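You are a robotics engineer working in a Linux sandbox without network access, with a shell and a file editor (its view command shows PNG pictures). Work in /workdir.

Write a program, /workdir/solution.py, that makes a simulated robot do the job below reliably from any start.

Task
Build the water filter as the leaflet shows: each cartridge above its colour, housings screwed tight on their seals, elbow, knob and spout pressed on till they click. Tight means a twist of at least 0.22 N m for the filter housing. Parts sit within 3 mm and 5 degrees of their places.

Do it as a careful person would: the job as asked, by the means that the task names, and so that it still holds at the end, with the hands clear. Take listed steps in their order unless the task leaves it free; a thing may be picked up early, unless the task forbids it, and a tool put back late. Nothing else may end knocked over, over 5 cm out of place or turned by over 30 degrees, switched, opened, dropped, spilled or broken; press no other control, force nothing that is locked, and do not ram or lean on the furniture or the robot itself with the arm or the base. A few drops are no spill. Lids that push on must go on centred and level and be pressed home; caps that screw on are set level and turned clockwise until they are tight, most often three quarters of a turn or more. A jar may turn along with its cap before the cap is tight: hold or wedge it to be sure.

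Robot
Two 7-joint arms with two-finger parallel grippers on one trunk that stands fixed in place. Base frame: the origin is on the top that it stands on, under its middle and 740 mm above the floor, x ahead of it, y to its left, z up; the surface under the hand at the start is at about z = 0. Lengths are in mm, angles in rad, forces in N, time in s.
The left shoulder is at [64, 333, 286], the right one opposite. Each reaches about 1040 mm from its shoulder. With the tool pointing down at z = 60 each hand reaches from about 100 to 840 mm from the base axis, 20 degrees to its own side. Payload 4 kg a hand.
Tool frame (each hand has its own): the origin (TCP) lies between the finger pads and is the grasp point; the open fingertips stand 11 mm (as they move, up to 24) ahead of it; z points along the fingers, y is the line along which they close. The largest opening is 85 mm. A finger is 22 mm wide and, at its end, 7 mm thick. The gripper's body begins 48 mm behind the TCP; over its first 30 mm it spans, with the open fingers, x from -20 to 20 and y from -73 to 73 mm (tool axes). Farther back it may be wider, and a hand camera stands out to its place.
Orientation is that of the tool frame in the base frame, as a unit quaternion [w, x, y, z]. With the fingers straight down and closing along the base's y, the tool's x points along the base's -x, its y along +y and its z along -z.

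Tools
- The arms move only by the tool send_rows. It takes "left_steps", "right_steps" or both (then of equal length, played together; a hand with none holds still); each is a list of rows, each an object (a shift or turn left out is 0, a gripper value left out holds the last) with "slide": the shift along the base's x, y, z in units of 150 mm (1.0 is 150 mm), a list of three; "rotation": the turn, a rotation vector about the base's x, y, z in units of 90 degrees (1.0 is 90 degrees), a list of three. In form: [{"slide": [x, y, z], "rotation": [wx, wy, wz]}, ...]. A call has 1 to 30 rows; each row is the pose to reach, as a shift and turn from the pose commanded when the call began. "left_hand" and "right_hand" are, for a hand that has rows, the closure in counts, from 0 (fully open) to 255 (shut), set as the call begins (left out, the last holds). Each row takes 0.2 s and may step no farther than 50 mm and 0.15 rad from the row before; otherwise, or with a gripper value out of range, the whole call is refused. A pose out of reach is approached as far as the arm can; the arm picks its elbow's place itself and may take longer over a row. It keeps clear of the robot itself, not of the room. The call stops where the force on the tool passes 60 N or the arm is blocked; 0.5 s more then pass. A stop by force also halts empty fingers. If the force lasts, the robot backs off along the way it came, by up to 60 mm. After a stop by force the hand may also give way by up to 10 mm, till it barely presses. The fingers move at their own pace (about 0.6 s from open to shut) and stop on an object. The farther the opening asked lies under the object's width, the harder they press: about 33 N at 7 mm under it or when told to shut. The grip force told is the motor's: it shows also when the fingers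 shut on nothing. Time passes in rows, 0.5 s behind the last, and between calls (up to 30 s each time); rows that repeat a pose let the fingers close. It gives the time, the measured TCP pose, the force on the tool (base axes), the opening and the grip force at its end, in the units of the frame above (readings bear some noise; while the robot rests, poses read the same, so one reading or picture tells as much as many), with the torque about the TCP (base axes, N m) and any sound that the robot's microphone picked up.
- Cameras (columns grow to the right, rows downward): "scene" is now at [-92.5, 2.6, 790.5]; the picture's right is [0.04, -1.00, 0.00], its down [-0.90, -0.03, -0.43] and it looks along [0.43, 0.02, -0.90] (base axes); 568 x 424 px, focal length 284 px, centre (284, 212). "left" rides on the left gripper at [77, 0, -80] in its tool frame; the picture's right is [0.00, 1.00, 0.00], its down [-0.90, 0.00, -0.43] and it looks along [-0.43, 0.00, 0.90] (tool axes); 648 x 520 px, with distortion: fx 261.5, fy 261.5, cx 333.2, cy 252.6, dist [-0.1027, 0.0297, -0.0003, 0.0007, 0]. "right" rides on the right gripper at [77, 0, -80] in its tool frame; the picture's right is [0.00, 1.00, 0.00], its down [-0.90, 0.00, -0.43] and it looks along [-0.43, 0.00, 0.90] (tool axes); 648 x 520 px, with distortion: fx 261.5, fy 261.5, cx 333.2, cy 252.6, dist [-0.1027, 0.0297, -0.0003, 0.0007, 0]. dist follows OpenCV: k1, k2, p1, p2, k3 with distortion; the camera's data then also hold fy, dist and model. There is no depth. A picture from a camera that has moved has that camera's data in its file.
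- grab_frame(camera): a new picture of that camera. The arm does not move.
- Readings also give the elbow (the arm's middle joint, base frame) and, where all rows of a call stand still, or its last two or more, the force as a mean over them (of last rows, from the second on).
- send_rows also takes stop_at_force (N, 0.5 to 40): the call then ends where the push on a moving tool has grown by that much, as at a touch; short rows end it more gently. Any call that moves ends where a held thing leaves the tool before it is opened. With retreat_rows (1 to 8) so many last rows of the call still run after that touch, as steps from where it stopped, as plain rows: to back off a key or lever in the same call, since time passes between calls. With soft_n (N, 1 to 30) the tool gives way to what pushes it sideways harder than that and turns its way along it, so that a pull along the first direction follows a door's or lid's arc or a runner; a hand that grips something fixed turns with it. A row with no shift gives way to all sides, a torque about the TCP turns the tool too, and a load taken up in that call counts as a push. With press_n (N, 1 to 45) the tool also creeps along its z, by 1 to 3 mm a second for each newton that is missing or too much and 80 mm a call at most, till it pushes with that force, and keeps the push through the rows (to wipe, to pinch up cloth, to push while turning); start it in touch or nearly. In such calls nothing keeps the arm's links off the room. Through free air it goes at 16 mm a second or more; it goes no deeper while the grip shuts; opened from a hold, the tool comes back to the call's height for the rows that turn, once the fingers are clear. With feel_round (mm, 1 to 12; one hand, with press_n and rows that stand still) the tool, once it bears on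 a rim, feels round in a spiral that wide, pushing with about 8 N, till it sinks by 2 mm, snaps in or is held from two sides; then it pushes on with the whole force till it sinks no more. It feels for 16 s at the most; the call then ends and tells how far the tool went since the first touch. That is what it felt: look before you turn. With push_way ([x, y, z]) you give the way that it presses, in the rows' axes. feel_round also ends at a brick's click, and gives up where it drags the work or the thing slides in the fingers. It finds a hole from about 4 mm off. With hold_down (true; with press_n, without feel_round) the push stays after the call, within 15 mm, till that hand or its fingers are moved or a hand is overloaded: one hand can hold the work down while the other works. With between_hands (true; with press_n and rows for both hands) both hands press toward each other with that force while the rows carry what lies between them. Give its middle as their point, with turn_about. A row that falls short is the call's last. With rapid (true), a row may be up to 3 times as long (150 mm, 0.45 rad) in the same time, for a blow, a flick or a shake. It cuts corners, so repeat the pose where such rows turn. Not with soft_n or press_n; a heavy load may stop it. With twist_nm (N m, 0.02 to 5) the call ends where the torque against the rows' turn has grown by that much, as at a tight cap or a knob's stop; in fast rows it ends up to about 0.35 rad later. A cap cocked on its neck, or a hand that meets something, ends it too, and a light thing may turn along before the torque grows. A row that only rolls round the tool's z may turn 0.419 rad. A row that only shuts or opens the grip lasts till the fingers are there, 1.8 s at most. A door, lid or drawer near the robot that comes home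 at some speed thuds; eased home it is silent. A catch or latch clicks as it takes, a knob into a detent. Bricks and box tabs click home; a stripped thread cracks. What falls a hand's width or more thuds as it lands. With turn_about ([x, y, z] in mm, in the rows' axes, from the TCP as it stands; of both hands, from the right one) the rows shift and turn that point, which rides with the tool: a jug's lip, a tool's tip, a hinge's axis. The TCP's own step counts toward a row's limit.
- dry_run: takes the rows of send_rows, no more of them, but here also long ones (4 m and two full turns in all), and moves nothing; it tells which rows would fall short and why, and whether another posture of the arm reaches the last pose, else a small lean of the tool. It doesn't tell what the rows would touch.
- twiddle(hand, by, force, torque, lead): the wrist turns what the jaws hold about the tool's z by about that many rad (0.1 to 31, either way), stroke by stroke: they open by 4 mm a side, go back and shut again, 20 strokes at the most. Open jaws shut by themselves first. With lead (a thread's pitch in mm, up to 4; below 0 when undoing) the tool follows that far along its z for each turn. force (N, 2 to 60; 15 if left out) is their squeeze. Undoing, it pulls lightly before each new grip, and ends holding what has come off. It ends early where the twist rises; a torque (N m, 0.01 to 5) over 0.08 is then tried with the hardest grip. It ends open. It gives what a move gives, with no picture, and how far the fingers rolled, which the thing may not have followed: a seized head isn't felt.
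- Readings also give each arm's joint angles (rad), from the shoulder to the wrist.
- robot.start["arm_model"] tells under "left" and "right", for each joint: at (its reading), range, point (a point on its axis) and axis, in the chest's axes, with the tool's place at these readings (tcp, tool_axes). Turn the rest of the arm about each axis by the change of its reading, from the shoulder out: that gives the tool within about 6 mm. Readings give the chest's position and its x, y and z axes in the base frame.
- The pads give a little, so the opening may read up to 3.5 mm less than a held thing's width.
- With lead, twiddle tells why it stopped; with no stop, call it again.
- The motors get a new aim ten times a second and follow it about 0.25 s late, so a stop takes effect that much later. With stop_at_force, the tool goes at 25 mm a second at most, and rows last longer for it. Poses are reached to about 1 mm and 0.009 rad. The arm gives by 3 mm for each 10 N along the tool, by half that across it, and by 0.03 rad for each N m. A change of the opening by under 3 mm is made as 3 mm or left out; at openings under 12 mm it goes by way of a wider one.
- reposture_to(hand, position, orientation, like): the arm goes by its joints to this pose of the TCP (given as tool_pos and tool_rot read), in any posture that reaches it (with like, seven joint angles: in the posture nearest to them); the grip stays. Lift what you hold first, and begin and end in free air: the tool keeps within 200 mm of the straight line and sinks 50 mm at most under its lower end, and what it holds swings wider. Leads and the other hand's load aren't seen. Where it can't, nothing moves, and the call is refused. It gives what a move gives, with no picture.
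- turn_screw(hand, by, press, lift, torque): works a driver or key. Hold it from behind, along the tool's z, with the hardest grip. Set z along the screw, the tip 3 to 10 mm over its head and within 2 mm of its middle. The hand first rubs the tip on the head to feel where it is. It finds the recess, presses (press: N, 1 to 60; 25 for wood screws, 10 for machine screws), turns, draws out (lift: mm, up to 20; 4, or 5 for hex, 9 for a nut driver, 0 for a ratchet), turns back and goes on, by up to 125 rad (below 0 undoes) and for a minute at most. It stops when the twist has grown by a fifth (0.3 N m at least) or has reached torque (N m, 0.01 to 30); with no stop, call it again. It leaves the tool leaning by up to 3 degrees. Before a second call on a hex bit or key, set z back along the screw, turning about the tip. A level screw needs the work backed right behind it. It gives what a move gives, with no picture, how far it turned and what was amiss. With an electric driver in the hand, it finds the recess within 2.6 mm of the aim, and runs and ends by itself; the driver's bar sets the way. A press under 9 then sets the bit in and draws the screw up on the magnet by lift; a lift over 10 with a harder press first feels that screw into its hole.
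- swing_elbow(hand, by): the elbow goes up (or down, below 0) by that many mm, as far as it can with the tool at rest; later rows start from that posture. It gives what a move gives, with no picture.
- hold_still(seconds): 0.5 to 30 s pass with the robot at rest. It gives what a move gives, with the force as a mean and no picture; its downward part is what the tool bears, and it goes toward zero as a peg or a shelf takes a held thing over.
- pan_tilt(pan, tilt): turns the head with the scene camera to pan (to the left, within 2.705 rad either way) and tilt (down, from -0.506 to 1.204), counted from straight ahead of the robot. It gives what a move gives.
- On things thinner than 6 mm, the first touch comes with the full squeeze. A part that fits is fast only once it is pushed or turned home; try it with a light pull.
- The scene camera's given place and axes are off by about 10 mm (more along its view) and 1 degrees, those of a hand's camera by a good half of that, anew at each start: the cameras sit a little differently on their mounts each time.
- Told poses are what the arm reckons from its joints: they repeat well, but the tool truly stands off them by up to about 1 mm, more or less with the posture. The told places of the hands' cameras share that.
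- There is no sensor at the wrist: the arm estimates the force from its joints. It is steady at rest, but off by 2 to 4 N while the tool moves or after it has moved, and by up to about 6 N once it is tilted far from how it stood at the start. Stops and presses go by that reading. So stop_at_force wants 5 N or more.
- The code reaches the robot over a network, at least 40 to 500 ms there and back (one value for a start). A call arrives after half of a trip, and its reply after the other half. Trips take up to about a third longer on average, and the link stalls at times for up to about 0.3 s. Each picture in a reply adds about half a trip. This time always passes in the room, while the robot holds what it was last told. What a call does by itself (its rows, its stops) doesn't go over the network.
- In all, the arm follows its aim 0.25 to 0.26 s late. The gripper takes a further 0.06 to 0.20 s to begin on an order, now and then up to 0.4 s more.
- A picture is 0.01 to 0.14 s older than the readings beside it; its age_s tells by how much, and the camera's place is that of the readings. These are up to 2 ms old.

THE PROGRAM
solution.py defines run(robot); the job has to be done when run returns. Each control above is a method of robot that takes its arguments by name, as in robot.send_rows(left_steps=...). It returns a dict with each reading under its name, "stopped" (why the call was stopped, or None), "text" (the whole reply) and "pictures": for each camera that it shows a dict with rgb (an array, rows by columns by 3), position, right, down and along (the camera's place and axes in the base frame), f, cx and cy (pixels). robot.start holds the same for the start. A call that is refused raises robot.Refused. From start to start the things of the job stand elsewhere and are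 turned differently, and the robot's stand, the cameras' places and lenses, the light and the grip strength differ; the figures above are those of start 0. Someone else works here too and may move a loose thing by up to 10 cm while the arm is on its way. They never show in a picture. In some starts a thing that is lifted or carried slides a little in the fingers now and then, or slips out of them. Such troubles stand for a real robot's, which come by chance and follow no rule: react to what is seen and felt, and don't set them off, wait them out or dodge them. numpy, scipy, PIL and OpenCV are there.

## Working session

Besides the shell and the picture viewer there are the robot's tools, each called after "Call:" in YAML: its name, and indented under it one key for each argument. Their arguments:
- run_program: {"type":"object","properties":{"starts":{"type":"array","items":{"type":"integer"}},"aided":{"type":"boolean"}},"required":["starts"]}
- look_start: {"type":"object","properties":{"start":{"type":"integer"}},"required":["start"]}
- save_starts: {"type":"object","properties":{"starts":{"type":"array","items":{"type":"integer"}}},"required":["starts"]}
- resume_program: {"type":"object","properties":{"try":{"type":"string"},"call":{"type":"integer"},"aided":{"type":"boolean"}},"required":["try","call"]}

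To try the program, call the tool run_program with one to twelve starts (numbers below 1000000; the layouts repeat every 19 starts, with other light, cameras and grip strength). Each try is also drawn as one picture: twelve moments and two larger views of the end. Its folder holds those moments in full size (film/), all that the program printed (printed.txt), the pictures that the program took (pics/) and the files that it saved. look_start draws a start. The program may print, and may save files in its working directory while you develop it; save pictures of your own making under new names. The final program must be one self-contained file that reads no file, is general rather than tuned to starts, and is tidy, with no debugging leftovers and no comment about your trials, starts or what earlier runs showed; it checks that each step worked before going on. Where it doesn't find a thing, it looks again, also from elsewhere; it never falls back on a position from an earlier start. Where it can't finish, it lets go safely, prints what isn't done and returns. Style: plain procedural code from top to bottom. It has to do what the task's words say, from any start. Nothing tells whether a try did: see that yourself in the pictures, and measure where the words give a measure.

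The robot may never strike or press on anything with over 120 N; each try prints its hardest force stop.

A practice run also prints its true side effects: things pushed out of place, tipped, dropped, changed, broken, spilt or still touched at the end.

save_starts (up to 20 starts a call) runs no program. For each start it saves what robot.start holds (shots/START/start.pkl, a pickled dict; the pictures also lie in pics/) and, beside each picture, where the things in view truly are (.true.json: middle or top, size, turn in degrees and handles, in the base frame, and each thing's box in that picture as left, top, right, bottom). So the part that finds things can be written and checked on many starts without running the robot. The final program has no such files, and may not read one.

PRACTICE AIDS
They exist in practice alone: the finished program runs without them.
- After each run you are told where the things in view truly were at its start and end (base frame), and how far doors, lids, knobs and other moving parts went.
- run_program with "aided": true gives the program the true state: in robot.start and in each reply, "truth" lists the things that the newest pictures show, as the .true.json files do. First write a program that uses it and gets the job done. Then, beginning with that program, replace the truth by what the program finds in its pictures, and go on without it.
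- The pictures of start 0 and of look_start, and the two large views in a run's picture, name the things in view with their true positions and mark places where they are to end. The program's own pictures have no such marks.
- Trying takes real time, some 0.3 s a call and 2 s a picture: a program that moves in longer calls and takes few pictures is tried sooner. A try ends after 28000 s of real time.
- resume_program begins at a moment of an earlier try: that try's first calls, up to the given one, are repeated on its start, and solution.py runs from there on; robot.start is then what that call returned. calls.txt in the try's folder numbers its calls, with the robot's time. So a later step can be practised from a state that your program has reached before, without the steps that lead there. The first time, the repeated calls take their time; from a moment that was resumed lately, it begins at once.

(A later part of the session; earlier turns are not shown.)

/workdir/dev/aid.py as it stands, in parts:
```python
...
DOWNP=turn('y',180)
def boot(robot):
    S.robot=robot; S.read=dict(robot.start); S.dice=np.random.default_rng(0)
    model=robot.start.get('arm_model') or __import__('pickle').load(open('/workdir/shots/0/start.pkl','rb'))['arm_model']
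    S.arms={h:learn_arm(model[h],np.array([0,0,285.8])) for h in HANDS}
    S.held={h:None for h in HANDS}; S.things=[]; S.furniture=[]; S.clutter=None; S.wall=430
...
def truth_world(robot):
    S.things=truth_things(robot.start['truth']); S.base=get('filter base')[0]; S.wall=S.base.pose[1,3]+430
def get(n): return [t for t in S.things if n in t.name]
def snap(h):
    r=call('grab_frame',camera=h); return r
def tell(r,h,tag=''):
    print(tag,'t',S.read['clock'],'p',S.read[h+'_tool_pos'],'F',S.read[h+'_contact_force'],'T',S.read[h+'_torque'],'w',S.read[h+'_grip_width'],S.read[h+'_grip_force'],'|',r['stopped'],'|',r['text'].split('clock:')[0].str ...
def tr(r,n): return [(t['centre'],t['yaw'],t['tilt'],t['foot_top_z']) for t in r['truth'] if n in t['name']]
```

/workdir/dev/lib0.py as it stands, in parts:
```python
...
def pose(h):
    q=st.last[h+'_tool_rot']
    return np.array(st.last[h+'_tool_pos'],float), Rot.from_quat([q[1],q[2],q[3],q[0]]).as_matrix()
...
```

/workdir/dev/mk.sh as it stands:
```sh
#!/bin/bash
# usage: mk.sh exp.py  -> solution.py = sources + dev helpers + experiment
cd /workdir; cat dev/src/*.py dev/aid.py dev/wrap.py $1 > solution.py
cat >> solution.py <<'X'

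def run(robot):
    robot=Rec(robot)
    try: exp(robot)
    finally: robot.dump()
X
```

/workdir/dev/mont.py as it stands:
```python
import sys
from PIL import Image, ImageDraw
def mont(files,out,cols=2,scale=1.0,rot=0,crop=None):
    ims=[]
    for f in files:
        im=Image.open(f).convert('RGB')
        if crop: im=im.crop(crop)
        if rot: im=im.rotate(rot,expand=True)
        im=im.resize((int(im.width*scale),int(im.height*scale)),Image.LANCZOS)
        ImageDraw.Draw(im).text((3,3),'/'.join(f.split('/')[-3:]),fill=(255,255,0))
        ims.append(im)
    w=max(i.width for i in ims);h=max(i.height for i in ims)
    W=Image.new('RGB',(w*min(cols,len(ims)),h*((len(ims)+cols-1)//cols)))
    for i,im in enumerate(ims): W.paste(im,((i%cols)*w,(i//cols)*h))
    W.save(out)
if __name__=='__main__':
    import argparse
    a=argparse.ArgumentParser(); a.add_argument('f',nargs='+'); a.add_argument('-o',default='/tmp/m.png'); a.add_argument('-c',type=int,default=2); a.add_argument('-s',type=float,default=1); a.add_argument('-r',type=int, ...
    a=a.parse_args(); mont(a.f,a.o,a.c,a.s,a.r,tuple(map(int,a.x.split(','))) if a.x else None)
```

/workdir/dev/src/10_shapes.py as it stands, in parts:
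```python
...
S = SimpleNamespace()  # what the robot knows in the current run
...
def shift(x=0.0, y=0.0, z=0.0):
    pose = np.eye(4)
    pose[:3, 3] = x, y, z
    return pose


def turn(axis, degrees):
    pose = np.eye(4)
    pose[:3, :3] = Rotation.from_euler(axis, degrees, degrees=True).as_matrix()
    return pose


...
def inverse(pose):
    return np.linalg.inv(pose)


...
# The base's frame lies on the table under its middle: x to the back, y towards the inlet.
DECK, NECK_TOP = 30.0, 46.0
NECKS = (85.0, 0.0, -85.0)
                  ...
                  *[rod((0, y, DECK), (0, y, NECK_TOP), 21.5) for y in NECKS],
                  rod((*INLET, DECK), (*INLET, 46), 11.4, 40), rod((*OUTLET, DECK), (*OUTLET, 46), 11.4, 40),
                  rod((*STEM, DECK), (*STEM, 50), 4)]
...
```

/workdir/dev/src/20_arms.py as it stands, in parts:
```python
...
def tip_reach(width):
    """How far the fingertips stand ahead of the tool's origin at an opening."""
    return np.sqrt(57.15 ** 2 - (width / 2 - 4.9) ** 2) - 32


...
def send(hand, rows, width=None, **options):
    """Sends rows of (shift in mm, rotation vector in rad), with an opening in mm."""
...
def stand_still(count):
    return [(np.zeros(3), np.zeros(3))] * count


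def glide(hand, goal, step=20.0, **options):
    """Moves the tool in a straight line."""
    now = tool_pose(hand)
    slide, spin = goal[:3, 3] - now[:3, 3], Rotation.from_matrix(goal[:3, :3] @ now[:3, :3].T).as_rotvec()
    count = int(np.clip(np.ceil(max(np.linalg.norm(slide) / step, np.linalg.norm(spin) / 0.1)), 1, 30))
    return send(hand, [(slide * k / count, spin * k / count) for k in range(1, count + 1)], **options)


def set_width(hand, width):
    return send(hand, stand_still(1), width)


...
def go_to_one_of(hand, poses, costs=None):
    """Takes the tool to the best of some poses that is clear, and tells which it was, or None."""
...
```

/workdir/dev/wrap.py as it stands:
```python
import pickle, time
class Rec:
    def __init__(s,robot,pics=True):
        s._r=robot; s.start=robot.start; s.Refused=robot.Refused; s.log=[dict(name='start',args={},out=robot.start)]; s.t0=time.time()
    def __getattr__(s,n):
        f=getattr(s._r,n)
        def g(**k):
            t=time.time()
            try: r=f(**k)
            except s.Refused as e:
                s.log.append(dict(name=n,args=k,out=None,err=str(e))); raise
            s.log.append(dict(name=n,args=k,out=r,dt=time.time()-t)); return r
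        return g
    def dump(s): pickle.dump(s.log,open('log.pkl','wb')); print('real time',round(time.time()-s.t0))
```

Call:
run_program:
  starts: [0]
  aided: true

```text
start 0: the program ran to its end; ended at 126 s after 73 calls; force stops 0; side effects: none; picture: runs/009_start0/film.png
truly, at the start (base frame, mm): housing seal middle [253.0, 78.0, 19.0], turned -89.0 degrees; sediment cartridge middle [411.0, -310.0, 40.0], turned 155.0 degrees; housing seal middle [254.0, -7.0, 19.0], turned -89.0 degrees; carbon cartridge middle [97.0, 16.0, 40.0], turned 74.0 degrees; housing seal middle [255.0, -92.0, 19.0], turned -89.0 degrees; mineral cartridge middle [263.0, -244.0, 40.0], turned -15.0 degrees; filter housing middle [437.0, 371.0, 26.0], turned -2.0 degrees; filter housing middle [345.0, 261.0, 26.0], turned 100.0 degrees; filter housing middle [239.0, 303.0, 26.0], turned 94.0 degrees; inlet elbow middle [169.0, -48.0, 8.0], turned 158.0 degrees; valve knob middle [473.0, -189.0, 12.0], turned 31.0 degrees; swivel spout middle [452.0, -253.0, 9.0], turned -77.0 degrees; filter base middle [365.0, 10.0, 25.0], turned -90.0 degrees; seal board middle [254.0, -7.0, 12.0], turned -89.0 degrees; filter leaflet middle [610.0, 123.0, 133.0], turned -87.0 degrees; tap cover middle [400.0, -385.0, 19.0], turned -90.0 degrees
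truly, at the end (base frame, mm): housing seal middle [365.0, 96.0, 37.0], turned -91.0 degrees; sediment cartridge middle [411.0, -310.0, 40.0], turned 155.0 degrees; housing seal middle [254.0, -7.0, 19.0], turned -90.0 degrees; carbon cartridge middle [97.0, 16.0, 40.0], turned 74.0 degrees; housing seal middle [255.0, -92.0, 19.0], turned -90.0 degrees; mineral cartridge middle [263.0, -244.0, 40.0], turned -15.0 degrees; filter housing middle [437.0, 371.0, 26.0], turned -2.0 degrees; filter housing middle [345.0, 261.0, 26.0], turned 100.0 degrees; filter housing middle [239.0, 303.0, 26.0], turned 94.0 degrees; inlet elbow middle [169.0, -48.0, 8.0], turned 158.0 degrees; valve knob middle [473.0, -189.0, 12.0], turned 31.0 degrees; swivel spout middle [452.0, -253.0, 9.0], turned -77.0 degrees; filter base middle [365.0, 10.0, 25.0], turned -90.0 degrees; seal board middle [254.0, -6.0, 12.0], turned -89.0 degrees; filter leaflet middle [610.0, 123.0, 133.0], turned -87.0 degrees
0, [30.0, 35.0])]
lift t 77.9 p [255.0, -91.8, 84.2] F [-0.4, -0.8, -0.6] T [0.0, -0.04, -0.14] w 35.6 1.2 | None |  []
[([253.0, 78.0, 19.0], -89.0, 0, [16.0, 21.0]), ([254.0, -7.0, 19.0], -89.0, 0, [16.0, 21.0]), ([255.0, -91.0, 68.0], -89.0, 0, [65.0, 71.0])]
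[([253.0, 78.0, 19.0], -89.0, 0, [16.0, 21.0]), ([254.0, -7.0, 19.0], -89.0, 0, [16.0, 21.0]), ([255.0, -92.0, 19.0], -90.0, 0, [16.0, 21.0])]
grip t 92.4 p [254.2, -6.9, 36.9] F [-0.4, -0.4, 4.0] T [-0.07, -0.11, -0.03] w 28.9 3.8 | None |  []
lift t 95.2 p [253.6, -6.9, 47.9] F [0.3, -0.9, -1.0] T [0.16, 0.11, -0.14] w 28.9 2.9 | None |  []
[([253.0, 78.0, 19.0], -89.0, 0, [16.0, 21.0]), ([253.0, -7.0, 30.0], -89.0, 0, [27.0, 32.0]), ([255.0, -92.0, 19.0], -90.0, 0, [16.0, 21.0])]
lift t 98.3 p [254.4, -7.1, 85.0] F [0.3, -0.9, -0.7] T [0.2, 0.04, -0.13] w 28.9 3.6 | None |  []
[([253.0, 78.0, 19.0], -89.0, 0, [16.0, 21.0]), ([254.0, -7.0, 67.0], -89.0, 0, [64.0, 69.0]), ([255.0, -92.0, 19.0], -90.0, 0, [16.0, 21.0])]
[([253.0, 79.0, 19.0], -89.0, 0, [16.0, 21.0]), ([254.0, -7.0, 19.0], -90.0, 0, [16.0, 21.0]), ([255.0, -92.0, 19.0], -90.0, 0, [16.0, 21.0])]
down t 111.0 p [230.6, 77.6, 41.4] F [1.0, -0.3, 0.2] T [0.05, 0.14, 0.2] w 19.2 0.0 | None |  []
grip t 112.8 p [230.7, 77.8, 41.8] F [0.4, -1.0, 1.2] T [0.12, 0.04, 0.18] w 7.2 32.7 | None |  []
[([254.0, 77.0, 19.0], -93.0, 2, [16.0, 23.0]), ([254.0, -7.0, 19.0], -90.0, 0, [16.0, 21.0]), ([255.0, -92.0, 19.0], -90.0, 0, [16.0, 21.0])]
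lift t 116.2 p [231.0, 78.1, 90.1] F [0.4, 0.0, -0.5] T [-0.03, 0.18, -0.13] w 7.2 32.5 | None |  []
[([254.0, 78.0, 67.0], -92.0, 2, [64.0, 71.0]), ([254.0, -7.0, 19.0], -90.0, 0, [16.0, 21.0]), ([255.0, -92.0, 19.0], -90.0, 0, [16.0, 21.0])]
[([365.0, 95.0, 67.0], -92.0, 1, [64.0, 70.0]), ([254.0, -7.0, 19.0], -90.0, 0, [16.0, 21.0]), ([255.0, -92.0, 19.0], -90.0, 0, [16.0, 21.0])]
put t 121.8 p [342.7, 95.1, 74.5] F [0.1, 0.0, 2.4] T [0.21, 0.11, 0.19] w 7.2 33.0 | None |  []
[([366.0, 95.0, 52.0], -92.0, 1, [49.0, 55.0]), ([254.0, -7.0, 19.0], -90.0, 0, [16.0, 21.0]), ([255.0, -92.0, 19.0], -90.0, 0, [16.0, 21.0])]
open t 123.7 p [342.2, 94.8, 74.3] F [-0.6, 0.0, 3.1] T [0.17, 0.17, 0.2] w 14.0 0.1 | None |  []
[([365.0, 96.0, 37.0], -91.0, 0, [34.0, 39.0]), ([254.0, -7.0, 19.0], -90.0, 0, [16.0, 21.0]), ([255.0, -92.0, 19.0], -90.0, 0, [16.0, 21.0])]
[([365.0, 96.0, 37.0], -91.0, 0, [34.0, 39.0]), ([254.0, -7.0, 19.0], -90.0, 0, [16.0, 21.0]), ([255.0, -92.0, 19.0], -90.0, 0, [16.0, 21.0])]
real time 53
```

```bash
cd /workdir; head -12 runs/009_start0/printed.txt; ls runs/009_start0/pics/*right.png; python3 dev/mont.py $(ls runs/009_start0/pics/*right.png | tail -7) $(ls runs/009_start0/pics/*right.png | sed -n '3p;7p') -c 3 -s 1.6 -r 180 -x 170,130,490,350 -o /tmp/a.png
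```

```text
touch (350, -215) 85 F [-0.7, -0.7, 8.7] tip z -0.04 85.5 None
touch (350, -215) 50 F [-1.0, -1.8, 8.9] tip z -0.5 50.8 None
touch (350, -215) 20 F [0.1, 1.1, 7.2] tip z -0.62 19.2 None
touch (350, -215) 2 F [-0.9, -1.4, 5.9] tip z -0.72 2.3 None
touch (365, -32) 50 F [-0.4, -2.6, 8.4] tip z 33.7 50.4 None
touch (365, -32) 20 F [-1.2, -2.0, 7.3] tip z 33.48 20.0 None
touch (365, 10) 36 F [-0.3, -1.9, 6.7] tip z 49.47 36.4 None
grip t 71.7 p [255.4, -92.2, 34.6] F [0.7, -0.7, -0.3] T [-0.02, 0.28, 0.11] w 35.6 0.7 | None |  []
lift t 74.8 p [255.2, -91.7, 48.2] F [-0.6, -0.6, 0.4] T [0.05, 0.05, -0.03] w 35.6 1.4 | None |  []
[([253.0, 78.0, 19.0], -89.0, 0, [16.0, 21.0]), ([254.0, -7.0, 19.0], -89.0, 0, [16.0, 21.0]), ([255.0, -91.0, 32.0], -90.0, 0, [30.0, 35.0])]
lift t 77.9 p [255.0, -91.8, 84.2] F [-0.4, -0.8, -0.6] T [0.0, -0.04, -0.14] w 35.6 1.2 | None |  []
[([253.0, 78.0, 19.0], -89.0, 0, [16.0, 21.0]), ([254.0, -7.0, 19.0], -89.0, 0, [16.0, 21.0]), ([255.0, -91.0, 68.0], -89.0, 0, [65.0, 71.0])]
runs/009_start0/pics/000_right.png
runs/009_start0/pics/048_right.png
runs/009_start0/pics/050_right.png
runs/009_start0/pics/053_right.png
runs/009_start0/pics/058_right.png
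runs/009_start0/pics/064_right.png
runs/009_start0/pics/067_right.png
runs/009_start0/pics/069_right.png
runs/009_start0/pics/074_right.png
runs/009_start0/pics/079_right.png
runs/009_start0/pics/081_right.png
runs/009_start0/pics/084_right.png
runs/009_start0/pics/086_right.png
runs/009_start0/pics/088_right.png
runs/009_start0/pics/091_right.png
runs/009_start0/pics/093_right.png
```

View /tmp/a.png

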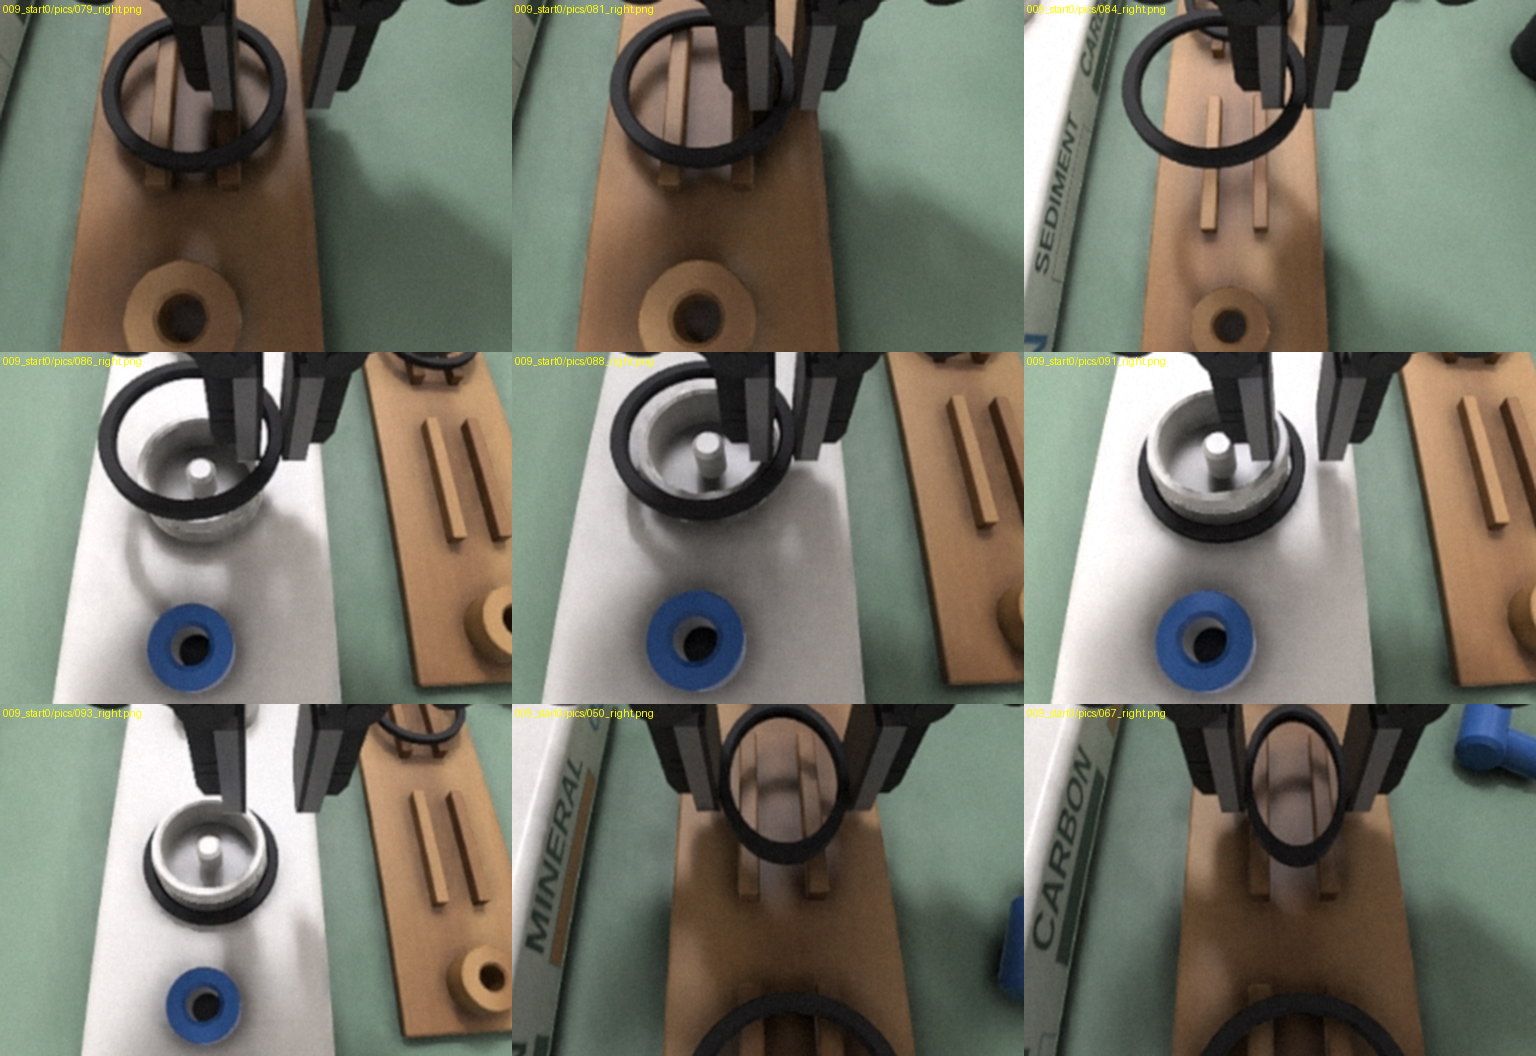

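```bash
cd /workdir
sed -i 's/^DECK, NECK_TOP = 30.0, 46.0/DECK, NECK_TOP = 34.0, 50.0/; s/(\*INLET, 46)/(*INLET, 50)/; s/(\*OUTLET, 46)/(*OUTLET, 50)/' dev/src/10_shapes.py
cat >> dev/aid.py <<'E'
def top(p,z,yaw=0): return shift(p[0],p[1],z)@turn('z',yaw)@DOWNP
E
cat > dev/e2.py <<'E'
def exp(robot):
    boot(robot); truth_world(robot); h='right'; B=S.base.pose
    seals=sorted(get('housing seal'),key=lambda t:-t.pose[1,3])
    go_to_one_of(h,[top((250,80),100,-90)])
    for i,off in enumerate([(0,0),(0,2.),(-2.,0)]):
        c=seals[i].pose[:3,3]+[-22.5,0,0]; n=(B@shift(off[0],NECKS[i]+off[1]))[:3,3]+[-22.5,0,0]
        set_width(h,18); glide(h,top(c,100,-90)); z=16.3+tip_reach(5)
        glide(h,top(c,z,-90)); set_width(h,0); glide(h,top(c,90,-90),10)
        glide(h,top(n,90,-90)); glide(h,top(n,z+34.5,-90),3); print(tr(snap(h),'housing seal'))
        tell(set_width(h,14),h,'open'); glide(h,top(n,110,-90)); print(tr(snap(h),'housing seal'))
        seals[i].pose=B@shift(0,NECKS[i],DECK)
    for i,(name,off) in enumerate([('sediment',(0,0)),('carbon',(0,2)),('mineral',(3,0))]):
        t=get(name)[0]; c=t.pose[:3,3]; n=(B@shift(off[0],NECKS[i]+off[1]))[:3,3]
        set_width(h,55)
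        ys=[-90,-45,0,45,90,135,180,-135]
        k=go_to_one_of(h,[top(c,140,y) for y in ys]); y=ys[k]
        glide(h,top(c,75,y)); tell(set_width(h,0),h,'grip'); snap(h)
        glide(h,top(c,220,y)); S.held[h]=t; t.in_hand=inverse(top(c,75,y))@t.pose
        k=go_to_one_of(h,[top(n,160,y) for y in ys]); y=ys[k]; print(tr(snap(h),name))
        glide(h,top(n,130,y))
        tell(glide(h,top(n,100,y),2,stop_at_force=8),h,'down'); print(tr(snap(h),name))
        tell(send(h,stand_still(10),press_n=20),h,'press'); print(tr(snap(h),name))
        set_width(h,50); glide(h,top(n,180,y)); print(tr(snap(h),name)); S.held[h]=None; t.pose=B@shift(0,NECKS[i],DECK)
E
bash dev/mk.sh dev/e2.py
```

```text
(no output)
```

Call:
run_program:
  starts: [0]
  aided: true

```text
start 0: the program crashed; ended at 89 s after 52 calls; force stops 0; side effects: none; picture: runs/010_start0/film.png
truly, at the start (base frame, mm): housing seal middle [253.0, 78.0, 19.0], turned -89.0 degrees; sediment cartridge middle [411.0, -310.0, 40.0], turned 155.0 degrees; housing seal middle [254.0, -7.0, 19.0], turned -89.0 degrees; carbon cartridge middle [97.0, 16.0, 40.0], turned 74.0 degrees; housing seal middle [255.0, -92.0, 19.0], turned -89.0 degrees; mineral cartridge middle [263.0, -244.0, 40.0], turned -15.0 degrees; filter housing middle [437.0, 371.0, 26.0], turned -2.0 degrees; filter housing middle [345.0, 261.0, 26.0], turned 100.0 degrees; filter housing middle [239.0, 303.0, 26.0], turned 94.0 degrees; inlet elbow middle [169.0, -48.0, 8.0], turned 158.0 degrees; valve knob middle [473.0, -189.0, 12.0], turned 31.0 degrees; swivel spout middle [452.0, -253.0, 9.0], turned -77.0 degrees; filter base middle [365.0, 10.0, 25.0], turned -90.0 degrees; seal board middle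 [254.0, -7.0, 12.0], turned -89.0 degrees; filter leaflet middle [610.0, 123.0, 133.0], turned -87.0 degrees; tap cover middle [400.0, -385.0, 19.0], turned -90.0 degrees
truly, at the end (base frame, mm): housing seal middle [364.0, 95.0, 37.0], turned -92.0 degrees; sediment cartridge middle [365.0, 95.0, 74.0], turned -160.0 degrees; housing seal middle [364.0, 9.0, 37.0], turned -91.0 degrees; carbon cartridge middle [97.0, 16.0, 40.0], turned 74.0 degrees; housing seal middle [366.0, -74.0, 37.0], turned -90.0 degrees; mineral cartridge middle [263.0, -244.0, 40.0], turned -15.0 degrees; filter housing middle [437.0, 371.0, 26.0], turned -2.0 degrees; filter housing middle [345.0, 261.0, 26.0], turned 100.0 degrees; filter housing middle [239.0, 303.0, 26.0], turned 94.0 degrees; inlet elbow middle [169.0, -48.0, 8.0], turned 158.0 degrees; valve knob middle [473.0, -189.0, 12.0], turned 31.0 degrees; swivel spout middle [452.0, -253.0, 9.0], turned -77.0 degrees; filter base middle [365.0, 10.0, 25.0], turned -90.0 degrees; seal board middle [254.0, -7.0, 12.0], turned -89.0 degrees; filter leaflet middle [610.0, 123.0, 133.0], turned -87.0 degrees
[([367.0, 94.0, 54.0], -91.0, 2, [50.0, 57.0]), ([254.0, -7.0, 19.0], -89.0, 0, [16.0, 21.0]), ([255.0, -92.0, 19.0], -89.0, 0, [16.0, 21.0])]
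open t 23.4 p [343.2, 95.0, 76.1] F [-0.2, -1.2, 0.2] T [0.16, 0.01, 0.02] w 14.0 0.1 | None |  []
[([364.0, 95.0, 37.0], -92.0, 0, [34.0, 39.0]), ([254.0, -7.0, 19.0], -89.0, 0, [16.0, 21.0]), ([255.0, -92.0, 19.0], -89.0, 0, [16.0, 21.0])]
[([364.0, 95.0, 37.0], -92.0, 0, [34.0, 39.0]), ([366.0, 11.0, 54.0], -90.0, 2, [51.0, 58.0]), ([255.0, -92.0, 19.0], -89.0, 0, [16.0, 21.0])]
open t 40.7 p [342.1, 12.0, 76.2] F [0.1, 0.0, 0.1] T [0.03, 0.11, 0.02] w 14.0 0.1 | None |  []
[([364.0, 95.0, 37.0], -92.0, 0, [34.0, 39.0]), ([364.0, 9.0, 37.0], -91.0, 0, [34.0, 39.0]), ([255.0, -92.0, 19.0], -89.0, 0, [16.0, 21.0])]
[([364.0, 95.0, 37.0], -92.0, 0, [34.0, 39.0]), ([364.0, 9.0, 37.0], -91.0, 0, [34.0, 39.0]), ([364.0, -76.0, 53.0], -91.0, 1, [50.0, 56.0])]
open t 57.0 p [340.6, -75.2, 75.5] F [0.3, -1.2, 0.9] T [0.0, 0.07, 0.0] w 14.0 0.1 | None |  []
[([364.0, 95.0, 37.0], -92.0, 0, [34.0, 39.0]), ([364.0, 9.0, 37.0], -91.0, 0, [34.0, 39.0]), ([366.0, -74.0, 37.0], -90.0, 0, [34.0, 39.0])]
grip t 66.3 p [411.1, -309.7, 74.3] F [0.4, -0.9, 0.8] T [0.09, 0.08, -0.06] w 33.5 33.4 | None |  []
[([366.0, 94.0, 125.0], -160.0, 0, [85.0, 165.0])]
down t 78.9 p [364.8, 95.5, 108.8] F [0.7, -1.0, -0.3] T [0.03, 0.2, 0.04] w 33.5 32.9 | stopped in row 15 (right hand): the force on the tool changed by as much as was asked; the commanded pose now lies on the row's line, as far along as the tool got |  []
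[([365.0, 95.0, 74.0], -160.0, 0, [34.0, 114.0])]
press t 82.3 p [364.8, 95.6, 108.8] F [-1.5, -4.1, 18.4] T [-0.04, 0.31, 0.0] w 33.5 32.9 | None |  []
[([365.0, 95.0, 74.0], -160.0, 0, [34.0, 114.0])]
[([365.0, 95.0, 74.0], -160.0, 0, [34.0, 114.0])]
real time 38
Traceback (most recent call last):
  File "solution.py", line 591, in run
    try: exp(robot)
         ~~~^^^^^^^
  File "solution.py", line 580, in exp
    k=go_to_one_of(h,[top(c,140,y) for y in ys]); y=ys[k]
                                                    ~~^^^
TypeError: list indices must be integers or slices, not NoneType
```

```bash
cd /workdir; cat runs/010_start0/printed.txt; python3 dev/mont.py $(ls runs/010_start0/pics/*right.png | tail -21) -c 6 -s 0.9 -r 180 -x 190,110,470,370 -o /tmp/a.png
```

```text
[([367.0, 94.0, 54.0], -91.0, 2, [50.0, 57.0]), ([254.0, -7.0, 19.0], -89.0, 0, [16.0, 21.0]), ([255.0, -92.0, 19.0], -89.0, 0, [16.0, 21.0])]
open t 23.4 p [343.2, 95.0, 76.1] F [-0.2, -1.2, 0.2] T [0.16, 0.01, 0.02] w 14.0 0.1 | None |  []
[([364.0, 95.0, 37.0], -92.0, 0, [34.0, 39.0]), ([254.0, -7.0, 19.0], -89.0, 0, [16.0, 21.0]), ([255.0, -92.0, 19.0], -89.0, 0, [16.0, 21.0])]
[([364.0, 95.0, 37.0], -92.0, 0, [34.0, 39.0]), ([366.0, 11.0, 54.0], -90.0, 2, [51.0, 58.0]), ([255.0, -92.0, 19.0], -89.0, 0, [16.0, 21.0])]
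open t 40.7 p [342.1, 12.0, 76.2] F [0.1, 0.0, 0.1] T [0.03, 0.11, 0.02] w 14.0 0.1 | None |  []
[([364.0, 95.0, 37.0], -92.0, 0, [34.0, 39.0]), ([364.0, 9.0, 37.0], -91.0, 0, [34.0, 39.0]), ([255.0, -92.0, 19.0], -89.0, 0, [16.0, 21.0])]
[([364.0, 95.0, 37.0], -92.0, 0, [34.0, 39.0]), ([364.0, 9.0, 37.0], -91.0, 0, [34.0, 39.0]), ([364.0, -76.0, 53.0], -91.0, 1, [50.0, 56.0])]
open t 57.0 p [340.6, -75.2, 75.5] F [0.3, -1.2, 0.9] T [0.0, 0.07, 0.0] w 14.0 0.1 | None |  []
[([364.0, 95.0, 37.0], -92.0, 0, [34.0, 39.0]), ([364.0, 9.0, 37.0], -91.0, 0, [34.0, 39.0]), ([366.0, -74.0, 37.0], -90.0, 0, [34.0, 39.0])]
grip t 66.3 p [411.1, -309.7, 74.3] F [0.4, -0.9, 0.8] T [0.09, 0.08, -0.06] w 33.5 33.4 | None |  []
[([366.0, 94.0, 125.0], -160.0, 0, [85.0, 165.0])]
down t 78.9 p [364.8, 95.5, 108.8] F [0.7, -1.0, -0.3] T [0.03, 0.2, 0.04] w 33.5 32.9 | stopped in row 15 (right hand): the force on the tool changed by as much as was asked; the commanded pose now lies on the row's line, as far along as the tool got |  []
[([365.0, 95.0, 74.0], -160.0, 0, [34.0, 114.0])]
press t 82.3 p [364.8, 95.6, 108.8] F [-1.5, -4.1, 18.4] T [-0.04, 0.31, 0.0] w 33.5 32.9 | None |  []
[([365.0, 95.0, 74.0], -160.0, 0, [34.0, 114.0])]
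[([365.0, 95.0, 74.0], -160.0, 0, [34.0, 114.0])]
real time 38
Traceback (most recent call last):
  File "solution.py", line 591, in run
    try: exp(robot)
         ~~~^^^^^^^
  File "solution.py", line 580, in exp
    k=go_to_one_of(h,[top(c,140,y) for y in ys]); y=ys[k]
                                                    ~~^^^
TypeError: list indices must be integers or slices, not NoneType
```

View /tmp/a.png

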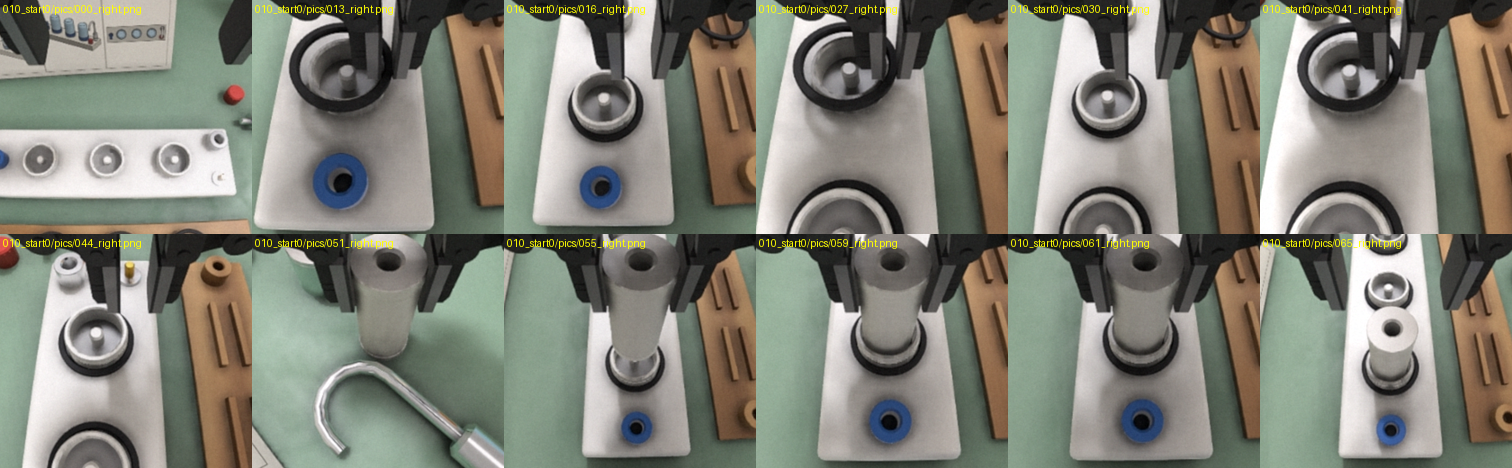

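View /workdir/runs/010_start0/film.png

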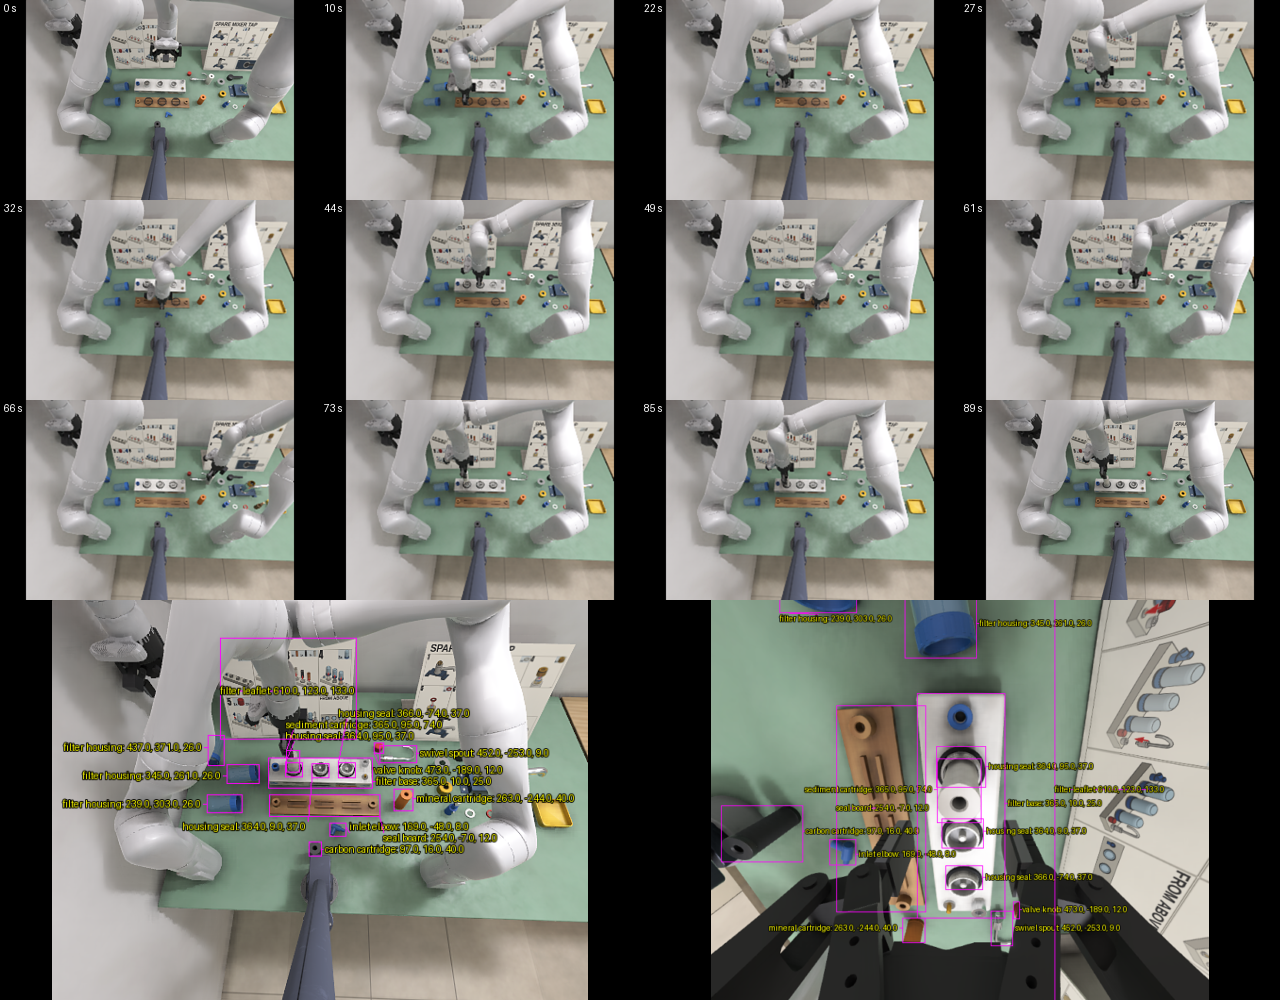

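```bash
cd /workdir; python3 dev/mont.py $(for i in 1 2 3 4 5 6 7 8 9 10 11 12; do echo shots/$i/pics/000_scene.png; done) -c 4 -s 0.85 -o /tmp/a.png
```

```text
(no output)
```

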